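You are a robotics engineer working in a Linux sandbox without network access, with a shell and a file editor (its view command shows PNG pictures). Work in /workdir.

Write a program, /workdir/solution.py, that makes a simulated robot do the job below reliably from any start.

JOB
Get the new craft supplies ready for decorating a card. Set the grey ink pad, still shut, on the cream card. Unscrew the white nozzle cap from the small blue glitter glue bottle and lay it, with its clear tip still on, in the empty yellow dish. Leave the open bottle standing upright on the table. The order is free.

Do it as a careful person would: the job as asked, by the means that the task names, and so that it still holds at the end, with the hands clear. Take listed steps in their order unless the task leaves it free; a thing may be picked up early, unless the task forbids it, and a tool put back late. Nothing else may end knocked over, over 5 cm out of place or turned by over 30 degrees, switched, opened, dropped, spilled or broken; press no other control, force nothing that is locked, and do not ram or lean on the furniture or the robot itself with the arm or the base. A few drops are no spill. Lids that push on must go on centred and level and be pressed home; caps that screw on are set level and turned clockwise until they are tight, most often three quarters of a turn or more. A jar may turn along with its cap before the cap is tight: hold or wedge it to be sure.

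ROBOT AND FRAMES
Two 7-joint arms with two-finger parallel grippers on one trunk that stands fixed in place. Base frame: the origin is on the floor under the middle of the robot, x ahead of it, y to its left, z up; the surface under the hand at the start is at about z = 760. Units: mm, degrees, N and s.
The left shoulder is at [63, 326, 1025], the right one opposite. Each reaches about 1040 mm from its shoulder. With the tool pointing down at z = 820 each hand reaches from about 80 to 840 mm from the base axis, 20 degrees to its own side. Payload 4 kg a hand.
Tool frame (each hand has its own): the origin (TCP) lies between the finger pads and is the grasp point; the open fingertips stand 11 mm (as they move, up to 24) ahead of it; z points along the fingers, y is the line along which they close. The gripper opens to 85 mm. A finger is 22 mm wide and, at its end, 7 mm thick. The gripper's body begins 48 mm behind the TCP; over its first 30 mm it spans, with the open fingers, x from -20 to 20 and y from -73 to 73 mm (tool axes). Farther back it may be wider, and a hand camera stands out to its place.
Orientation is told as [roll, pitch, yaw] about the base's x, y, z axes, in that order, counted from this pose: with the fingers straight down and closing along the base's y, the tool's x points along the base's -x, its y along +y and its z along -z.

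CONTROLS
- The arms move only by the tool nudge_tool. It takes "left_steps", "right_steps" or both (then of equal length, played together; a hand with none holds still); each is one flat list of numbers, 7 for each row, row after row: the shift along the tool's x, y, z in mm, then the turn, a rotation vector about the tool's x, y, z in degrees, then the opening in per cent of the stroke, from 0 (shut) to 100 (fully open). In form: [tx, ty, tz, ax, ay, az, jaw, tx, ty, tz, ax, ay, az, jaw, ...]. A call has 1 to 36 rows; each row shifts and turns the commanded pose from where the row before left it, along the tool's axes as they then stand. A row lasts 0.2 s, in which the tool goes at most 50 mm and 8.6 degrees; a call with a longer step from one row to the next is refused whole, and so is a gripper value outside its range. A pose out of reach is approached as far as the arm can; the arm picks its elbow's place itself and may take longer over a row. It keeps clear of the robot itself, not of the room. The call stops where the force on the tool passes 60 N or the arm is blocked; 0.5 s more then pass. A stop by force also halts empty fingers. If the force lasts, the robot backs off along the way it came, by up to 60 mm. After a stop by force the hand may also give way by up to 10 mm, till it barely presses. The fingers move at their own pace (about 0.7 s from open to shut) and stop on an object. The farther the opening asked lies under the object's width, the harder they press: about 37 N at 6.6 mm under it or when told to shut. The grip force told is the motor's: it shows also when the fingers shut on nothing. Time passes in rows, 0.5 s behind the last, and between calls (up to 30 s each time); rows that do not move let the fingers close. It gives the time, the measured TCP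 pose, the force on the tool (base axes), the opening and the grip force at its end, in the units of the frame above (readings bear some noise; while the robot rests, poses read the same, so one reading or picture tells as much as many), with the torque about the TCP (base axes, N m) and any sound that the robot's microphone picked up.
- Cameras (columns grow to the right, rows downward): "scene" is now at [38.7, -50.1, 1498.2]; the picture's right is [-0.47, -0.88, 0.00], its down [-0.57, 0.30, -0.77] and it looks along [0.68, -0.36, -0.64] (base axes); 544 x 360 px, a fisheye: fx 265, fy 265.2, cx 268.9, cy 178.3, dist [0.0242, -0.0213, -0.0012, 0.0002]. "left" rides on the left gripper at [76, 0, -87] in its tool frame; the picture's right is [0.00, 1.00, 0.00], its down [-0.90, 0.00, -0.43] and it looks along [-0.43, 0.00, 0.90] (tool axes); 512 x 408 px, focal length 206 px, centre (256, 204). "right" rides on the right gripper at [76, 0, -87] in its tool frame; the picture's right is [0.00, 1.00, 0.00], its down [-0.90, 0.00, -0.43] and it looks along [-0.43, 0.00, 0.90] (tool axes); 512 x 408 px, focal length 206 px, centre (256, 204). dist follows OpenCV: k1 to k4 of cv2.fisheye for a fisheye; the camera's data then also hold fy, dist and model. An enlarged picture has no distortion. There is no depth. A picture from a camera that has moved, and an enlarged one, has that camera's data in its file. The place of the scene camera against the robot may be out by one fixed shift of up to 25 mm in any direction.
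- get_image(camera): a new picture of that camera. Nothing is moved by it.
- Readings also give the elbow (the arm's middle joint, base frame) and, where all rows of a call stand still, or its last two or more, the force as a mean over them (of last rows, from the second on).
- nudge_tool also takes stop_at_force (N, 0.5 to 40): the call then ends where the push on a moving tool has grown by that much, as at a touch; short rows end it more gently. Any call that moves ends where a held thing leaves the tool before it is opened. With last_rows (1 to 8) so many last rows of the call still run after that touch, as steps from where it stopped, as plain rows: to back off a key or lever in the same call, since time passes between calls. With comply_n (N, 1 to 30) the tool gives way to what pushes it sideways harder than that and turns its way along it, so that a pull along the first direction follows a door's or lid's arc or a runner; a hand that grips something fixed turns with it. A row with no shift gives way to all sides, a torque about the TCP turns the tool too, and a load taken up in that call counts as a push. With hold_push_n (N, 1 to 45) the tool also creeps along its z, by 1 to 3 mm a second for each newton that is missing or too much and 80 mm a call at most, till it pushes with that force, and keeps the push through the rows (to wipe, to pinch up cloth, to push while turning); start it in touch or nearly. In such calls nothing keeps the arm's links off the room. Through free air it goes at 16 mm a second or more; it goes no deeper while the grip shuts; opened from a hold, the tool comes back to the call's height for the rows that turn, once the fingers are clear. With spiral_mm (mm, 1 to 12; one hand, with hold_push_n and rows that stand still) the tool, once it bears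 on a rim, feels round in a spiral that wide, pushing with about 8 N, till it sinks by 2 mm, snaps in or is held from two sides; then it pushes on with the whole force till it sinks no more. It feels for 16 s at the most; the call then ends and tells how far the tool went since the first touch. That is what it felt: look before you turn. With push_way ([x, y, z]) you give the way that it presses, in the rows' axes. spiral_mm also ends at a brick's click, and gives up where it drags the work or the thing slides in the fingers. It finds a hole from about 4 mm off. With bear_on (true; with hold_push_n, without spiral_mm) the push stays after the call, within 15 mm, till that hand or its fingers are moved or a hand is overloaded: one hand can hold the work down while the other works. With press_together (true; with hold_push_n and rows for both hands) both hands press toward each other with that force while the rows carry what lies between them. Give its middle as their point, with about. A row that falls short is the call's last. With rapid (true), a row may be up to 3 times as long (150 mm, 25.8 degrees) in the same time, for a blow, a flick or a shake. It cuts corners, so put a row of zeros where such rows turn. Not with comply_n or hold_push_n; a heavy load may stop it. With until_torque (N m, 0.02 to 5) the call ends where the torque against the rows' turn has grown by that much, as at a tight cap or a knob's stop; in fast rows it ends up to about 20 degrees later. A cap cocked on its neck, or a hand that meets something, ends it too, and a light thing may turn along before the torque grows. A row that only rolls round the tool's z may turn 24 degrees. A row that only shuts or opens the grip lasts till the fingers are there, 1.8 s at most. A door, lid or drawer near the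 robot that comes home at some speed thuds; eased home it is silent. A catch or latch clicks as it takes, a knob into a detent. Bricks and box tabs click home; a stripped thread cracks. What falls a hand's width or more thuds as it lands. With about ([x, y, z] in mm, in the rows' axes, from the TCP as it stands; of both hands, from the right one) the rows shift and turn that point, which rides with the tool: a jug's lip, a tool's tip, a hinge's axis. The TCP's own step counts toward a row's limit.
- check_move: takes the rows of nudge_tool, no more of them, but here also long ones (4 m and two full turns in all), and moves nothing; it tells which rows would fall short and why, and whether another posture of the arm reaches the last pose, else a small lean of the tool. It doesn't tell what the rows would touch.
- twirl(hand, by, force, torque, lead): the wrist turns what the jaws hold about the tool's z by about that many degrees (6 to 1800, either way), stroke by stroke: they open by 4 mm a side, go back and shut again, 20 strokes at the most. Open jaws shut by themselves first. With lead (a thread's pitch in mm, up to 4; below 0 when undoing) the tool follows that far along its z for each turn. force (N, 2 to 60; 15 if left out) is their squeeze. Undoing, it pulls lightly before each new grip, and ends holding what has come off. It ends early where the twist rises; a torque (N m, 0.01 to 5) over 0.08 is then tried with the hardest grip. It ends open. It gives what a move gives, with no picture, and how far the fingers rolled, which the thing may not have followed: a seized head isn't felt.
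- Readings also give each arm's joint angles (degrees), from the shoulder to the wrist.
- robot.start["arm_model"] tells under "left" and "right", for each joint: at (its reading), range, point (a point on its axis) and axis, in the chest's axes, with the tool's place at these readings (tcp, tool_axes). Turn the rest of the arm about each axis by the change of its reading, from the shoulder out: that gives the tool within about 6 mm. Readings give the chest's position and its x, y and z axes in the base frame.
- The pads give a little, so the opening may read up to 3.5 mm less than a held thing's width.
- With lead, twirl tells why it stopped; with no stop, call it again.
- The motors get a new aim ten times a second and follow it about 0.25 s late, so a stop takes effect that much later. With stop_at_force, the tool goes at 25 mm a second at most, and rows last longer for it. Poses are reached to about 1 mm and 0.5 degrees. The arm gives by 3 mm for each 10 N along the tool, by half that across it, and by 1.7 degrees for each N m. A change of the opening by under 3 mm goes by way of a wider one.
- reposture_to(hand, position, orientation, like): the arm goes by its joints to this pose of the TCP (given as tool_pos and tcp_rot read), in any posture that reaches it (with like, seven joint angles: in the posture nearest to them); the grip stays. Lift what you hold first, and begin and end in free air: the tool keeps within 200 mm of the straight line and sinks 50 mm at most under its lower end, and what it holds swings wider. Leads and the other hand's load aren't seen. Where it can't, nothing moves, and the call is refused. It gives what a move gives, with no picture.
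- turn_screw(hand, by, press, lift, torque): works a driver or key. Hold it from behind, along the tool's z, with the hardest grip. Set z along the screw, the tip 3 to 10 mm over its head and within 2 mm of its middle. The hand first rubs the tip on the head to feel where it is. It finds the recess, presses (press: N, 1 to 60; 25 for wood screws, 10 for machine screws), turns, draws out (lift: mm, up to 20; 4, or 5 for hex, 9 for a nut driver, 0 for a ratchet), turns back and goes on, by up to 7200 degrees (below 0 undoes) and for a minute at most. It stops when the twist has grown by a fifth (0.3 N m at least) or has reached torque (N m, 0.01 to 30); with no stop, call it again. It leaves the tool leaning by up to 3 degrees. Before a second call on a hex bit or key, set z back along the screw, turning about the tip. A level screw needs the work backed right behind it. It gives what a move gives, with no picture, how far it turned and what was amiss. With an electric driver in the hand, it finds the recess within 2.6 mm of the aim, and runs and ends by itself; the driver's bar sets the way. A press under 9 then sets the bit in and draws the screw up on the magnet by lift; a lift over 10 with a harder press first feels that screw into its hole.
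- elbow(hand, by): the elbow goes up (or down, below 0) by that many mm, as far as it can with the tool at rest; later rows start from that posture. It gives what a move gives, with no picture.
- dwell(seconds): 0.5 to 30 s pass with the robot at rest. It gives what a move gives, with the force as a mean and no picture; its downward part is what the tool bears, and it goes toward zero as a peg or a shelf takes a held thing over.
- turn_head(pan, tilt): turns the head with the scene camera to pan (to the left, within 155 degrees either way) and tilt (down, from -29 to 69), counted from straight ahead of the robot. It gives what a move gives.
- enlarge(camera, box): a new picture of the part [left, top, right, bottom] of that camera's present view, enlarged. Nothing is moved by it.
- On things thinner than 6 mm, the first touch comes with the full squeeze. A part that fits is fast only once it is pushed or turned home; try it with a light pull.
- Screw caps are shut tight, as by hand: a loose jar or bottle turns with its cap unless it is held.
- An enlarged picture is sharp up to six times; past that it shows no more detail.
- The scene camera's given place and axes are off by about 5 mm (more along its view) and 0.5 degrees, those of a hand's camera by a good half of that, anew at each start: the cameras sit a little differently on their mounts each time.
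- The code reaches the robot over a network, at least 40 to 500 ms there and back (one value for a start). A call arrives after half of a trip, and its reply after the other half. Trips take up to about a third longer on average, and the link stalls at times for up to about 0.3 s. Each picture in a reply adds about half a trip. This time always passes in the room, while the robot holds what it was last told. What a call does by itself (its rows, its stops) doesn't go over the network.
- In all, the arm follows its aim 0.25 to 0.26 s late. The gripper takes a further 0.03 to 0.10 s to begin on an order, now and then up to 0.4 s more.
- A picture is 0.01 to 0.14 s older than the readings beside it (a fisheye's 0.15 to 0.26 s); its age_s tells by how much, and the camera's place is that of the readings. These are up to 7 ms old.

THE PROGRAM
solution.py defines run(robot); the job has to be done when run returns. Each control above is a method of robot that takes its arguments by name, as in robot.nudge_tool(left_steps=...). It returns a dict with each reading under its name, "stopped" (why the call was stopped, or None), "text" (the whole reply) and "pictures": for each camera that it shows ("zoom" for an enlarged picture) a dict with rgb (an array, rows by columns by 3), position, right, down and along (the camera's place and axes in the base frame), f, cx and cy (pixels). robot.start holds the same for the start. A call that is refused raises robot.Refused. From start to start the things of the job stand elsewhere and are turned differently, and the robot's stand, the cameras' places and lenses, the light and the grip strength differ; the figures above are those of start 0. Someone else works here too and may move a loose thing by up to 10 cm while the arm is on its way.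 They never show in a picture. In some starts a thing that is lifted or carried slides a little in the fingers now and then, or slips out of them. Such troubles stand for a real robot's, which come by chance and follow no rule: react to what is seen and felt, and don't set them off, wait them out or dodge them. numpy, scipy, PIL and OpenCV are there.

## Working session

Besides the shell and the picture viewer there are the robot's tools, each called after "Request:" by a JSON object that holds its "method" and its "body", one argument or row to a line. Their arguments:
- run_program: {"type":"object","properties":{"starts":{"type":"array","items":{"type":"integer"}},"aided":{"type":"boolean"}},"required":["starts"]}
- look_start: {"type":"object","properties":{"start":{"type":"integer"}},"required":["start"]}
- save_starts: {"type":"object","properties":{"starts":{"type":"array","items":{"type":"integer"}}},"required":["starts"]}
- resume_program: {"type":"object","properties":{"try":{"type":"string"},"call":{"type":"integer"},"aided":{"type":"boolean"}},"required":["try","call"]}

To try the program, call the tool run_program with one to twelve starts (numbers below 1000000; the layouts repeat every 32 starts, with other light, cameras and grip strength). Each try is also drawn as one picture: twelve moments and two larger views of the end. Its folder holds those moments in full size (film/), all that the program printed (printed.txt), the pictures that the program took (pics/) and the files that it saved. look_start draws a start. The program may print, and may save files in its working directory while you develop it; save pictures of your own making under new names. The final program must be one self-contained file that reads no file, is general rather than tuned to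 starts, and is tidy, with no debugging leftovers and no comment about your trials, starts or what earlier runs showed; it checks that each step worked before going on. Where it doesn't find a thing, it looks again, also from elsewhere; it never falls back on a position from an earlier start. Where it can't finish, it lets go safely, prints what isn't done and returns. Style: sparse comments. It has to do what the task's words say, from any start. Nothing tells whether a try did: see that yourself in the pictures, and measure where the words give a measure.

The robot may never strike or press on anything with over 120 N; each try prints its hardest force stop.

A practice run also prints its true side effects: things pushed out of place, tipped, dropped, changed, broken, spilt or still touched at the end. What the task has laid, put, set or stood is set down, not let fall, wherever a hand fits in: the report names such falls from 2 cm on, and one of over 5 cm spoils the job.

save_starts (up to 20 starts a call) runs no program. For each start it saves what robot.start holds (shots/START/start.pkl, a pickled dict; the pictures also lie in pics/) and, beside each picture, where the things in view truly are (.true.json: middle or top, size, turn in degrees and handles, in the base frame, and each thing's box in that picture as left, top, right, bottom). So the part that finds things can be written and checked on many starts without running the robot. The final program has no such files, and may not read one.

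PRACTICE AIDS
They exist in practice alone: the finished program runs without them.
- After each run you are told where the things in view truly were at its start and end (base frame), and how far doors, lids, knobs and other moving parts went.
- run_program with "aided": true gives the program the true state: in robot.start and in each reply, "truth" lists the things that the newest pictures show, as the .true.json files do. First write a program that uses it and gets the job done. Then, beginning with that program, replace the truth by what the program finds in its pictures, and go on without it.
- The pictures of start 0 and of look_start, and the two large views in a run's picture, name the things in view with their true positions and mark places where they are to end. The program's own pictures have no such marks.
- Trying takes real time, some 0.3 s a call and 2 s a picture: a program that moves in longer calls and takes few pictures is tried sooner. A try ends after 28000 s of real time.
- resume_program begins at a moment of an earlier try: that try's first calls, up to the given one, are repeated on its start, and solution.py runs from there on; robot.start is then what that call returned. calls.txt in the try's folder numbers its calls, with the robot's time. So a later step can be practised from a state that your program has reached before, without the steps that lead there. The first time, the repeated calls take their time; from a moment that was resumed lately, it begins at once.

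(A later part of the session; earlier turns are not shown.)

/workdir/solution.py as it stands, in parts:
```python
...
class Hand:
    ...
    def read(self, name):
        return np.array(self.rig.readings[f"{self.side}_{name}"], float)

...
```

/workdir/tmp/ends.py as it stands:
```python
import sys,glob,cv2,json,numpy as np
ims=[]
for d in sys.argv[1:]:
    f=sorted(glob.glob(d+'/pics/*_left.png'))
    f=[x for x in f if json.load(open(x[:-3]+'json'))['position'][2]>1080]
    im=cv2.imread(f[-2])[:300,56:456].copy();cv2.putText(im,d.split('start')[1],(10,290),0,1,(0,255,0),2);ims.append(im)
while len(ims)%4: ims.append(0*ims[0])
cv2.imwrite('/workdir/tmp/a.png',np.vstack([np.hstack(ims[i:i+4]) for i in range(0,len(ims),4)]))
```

```bash
cd /workdir && python tmp/ends.py runs/027_start* && python - <<'EOF'
import glob,cv2,numpy as np,json
rows=[]
for s in (116,121,123):
    f=sorted(glob.glob(f'/workdir/runs/027_start{s}/pics/*_left.png'))
    f=[x for x in f if np.linalg.norm(np.subtract(json.load(open(x[:-3]+'json'))['position'],(581,100,1107)))<25]
    ims=[]
    for x in f[:5]:
        im=cv2.imread(x)[:300,116:436].copy();cv2.putText(im,f'{s} {x[-12:-9]}',(10,290),0,.7,(0,255,0),2);ims.append(im)
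    while len(ims)<5: ims.append(0*ims[0])
    rows.append(np.hstack(ims))
cv2.imwrite('/workdir/tmp/b.png',np.vstack(rows))
EOF
md5sum solution.py runs/027_start112/solution.py
```

```text
9826af2cee4b63e305f5169adc2d1584  solution.py
9826af2cee4b63e305f5169adc2d1584  runs/027_start112/solution.py
```

View /workdir/tmp/a.png

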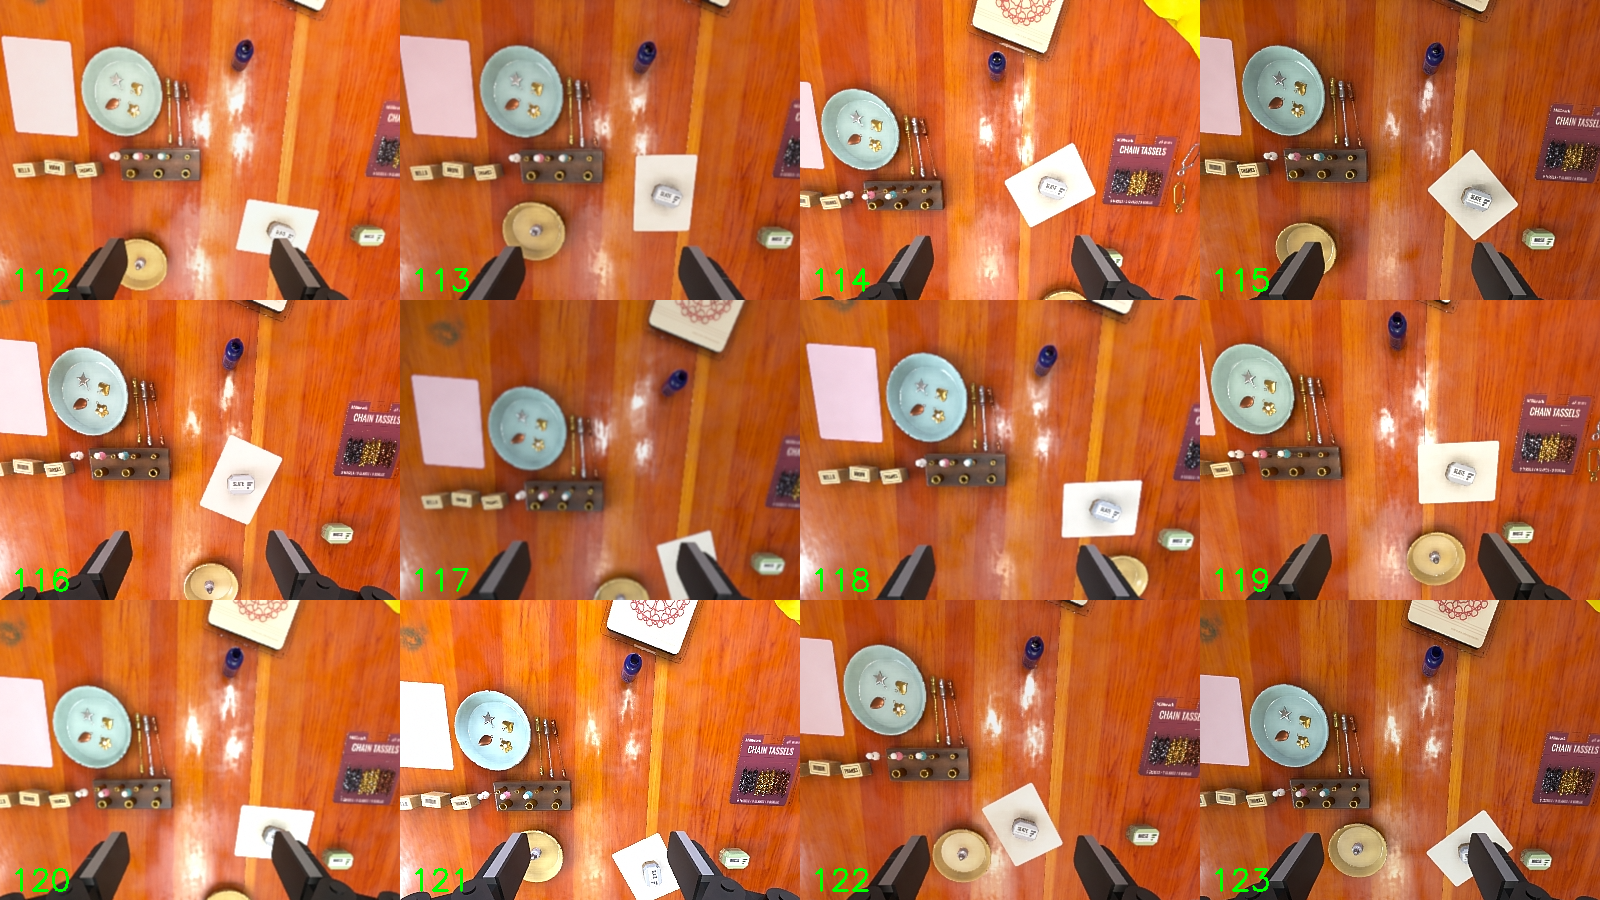

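View /workdir/tmp/b.png

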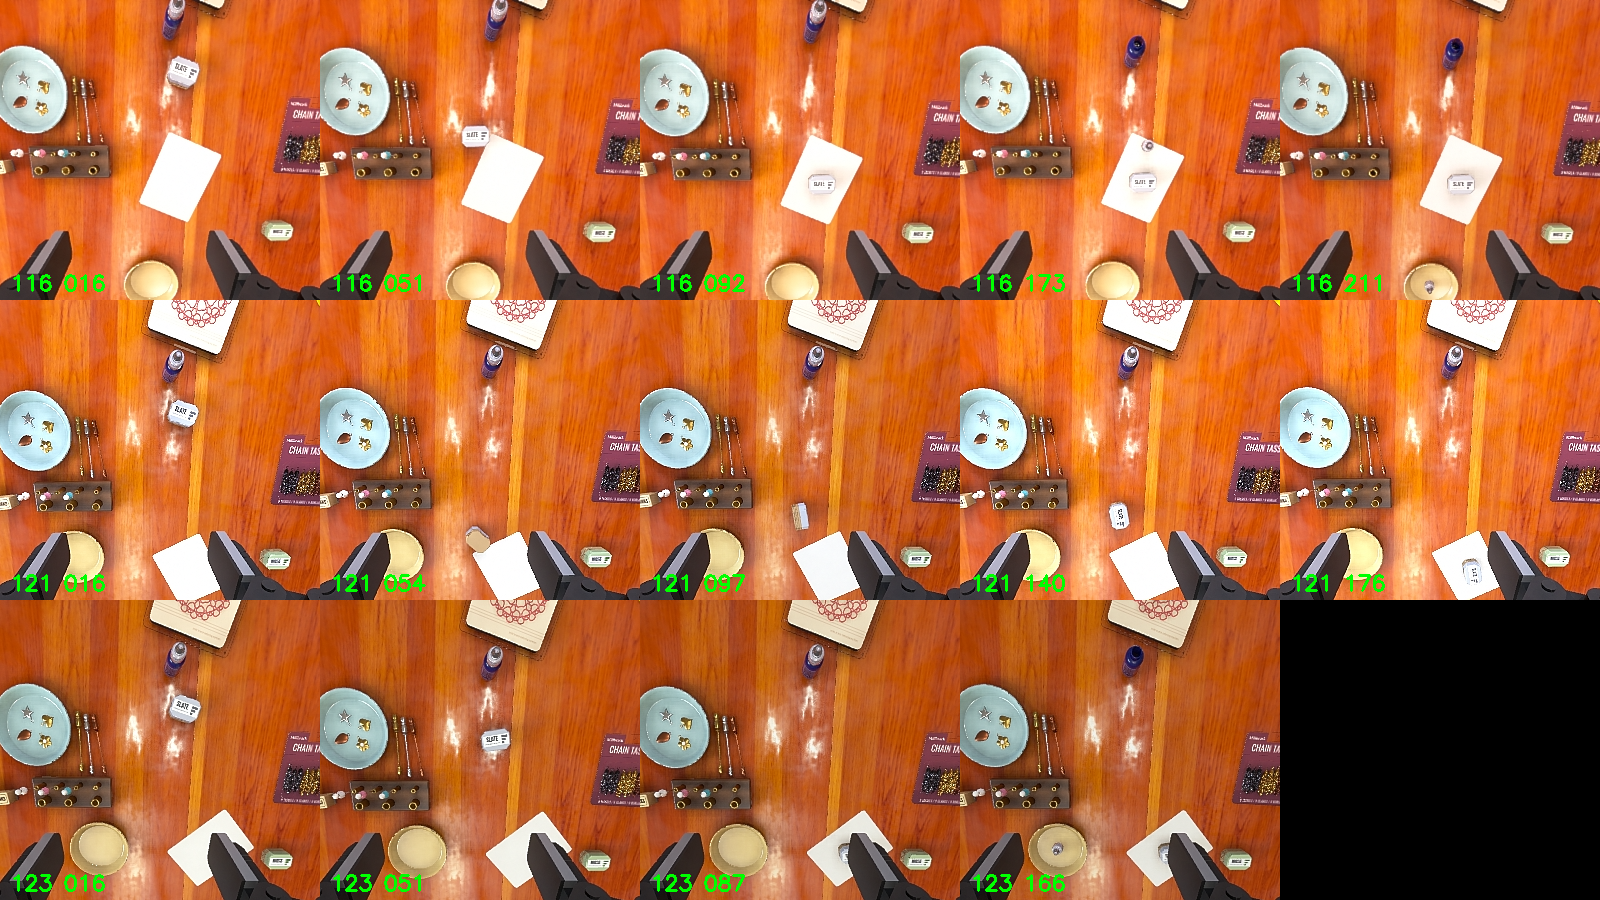

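```bash
cd /workdir && md5sum solution.py tmp/final_v2.py && wc -l solution.py && python3 -c "import ast;ast.parse(open('solution.py').read());print('ok')" && grep -nE "open\(|truth|pickle|imwrite|\.save\(" solution.py | head
```

```text
9826af2cee4b63e305f5169adc2d1584  solution.py
9826af2cee4b63e305f5169adc2d1584  tmp/final_v2.py
1269 solution.py
ok
```

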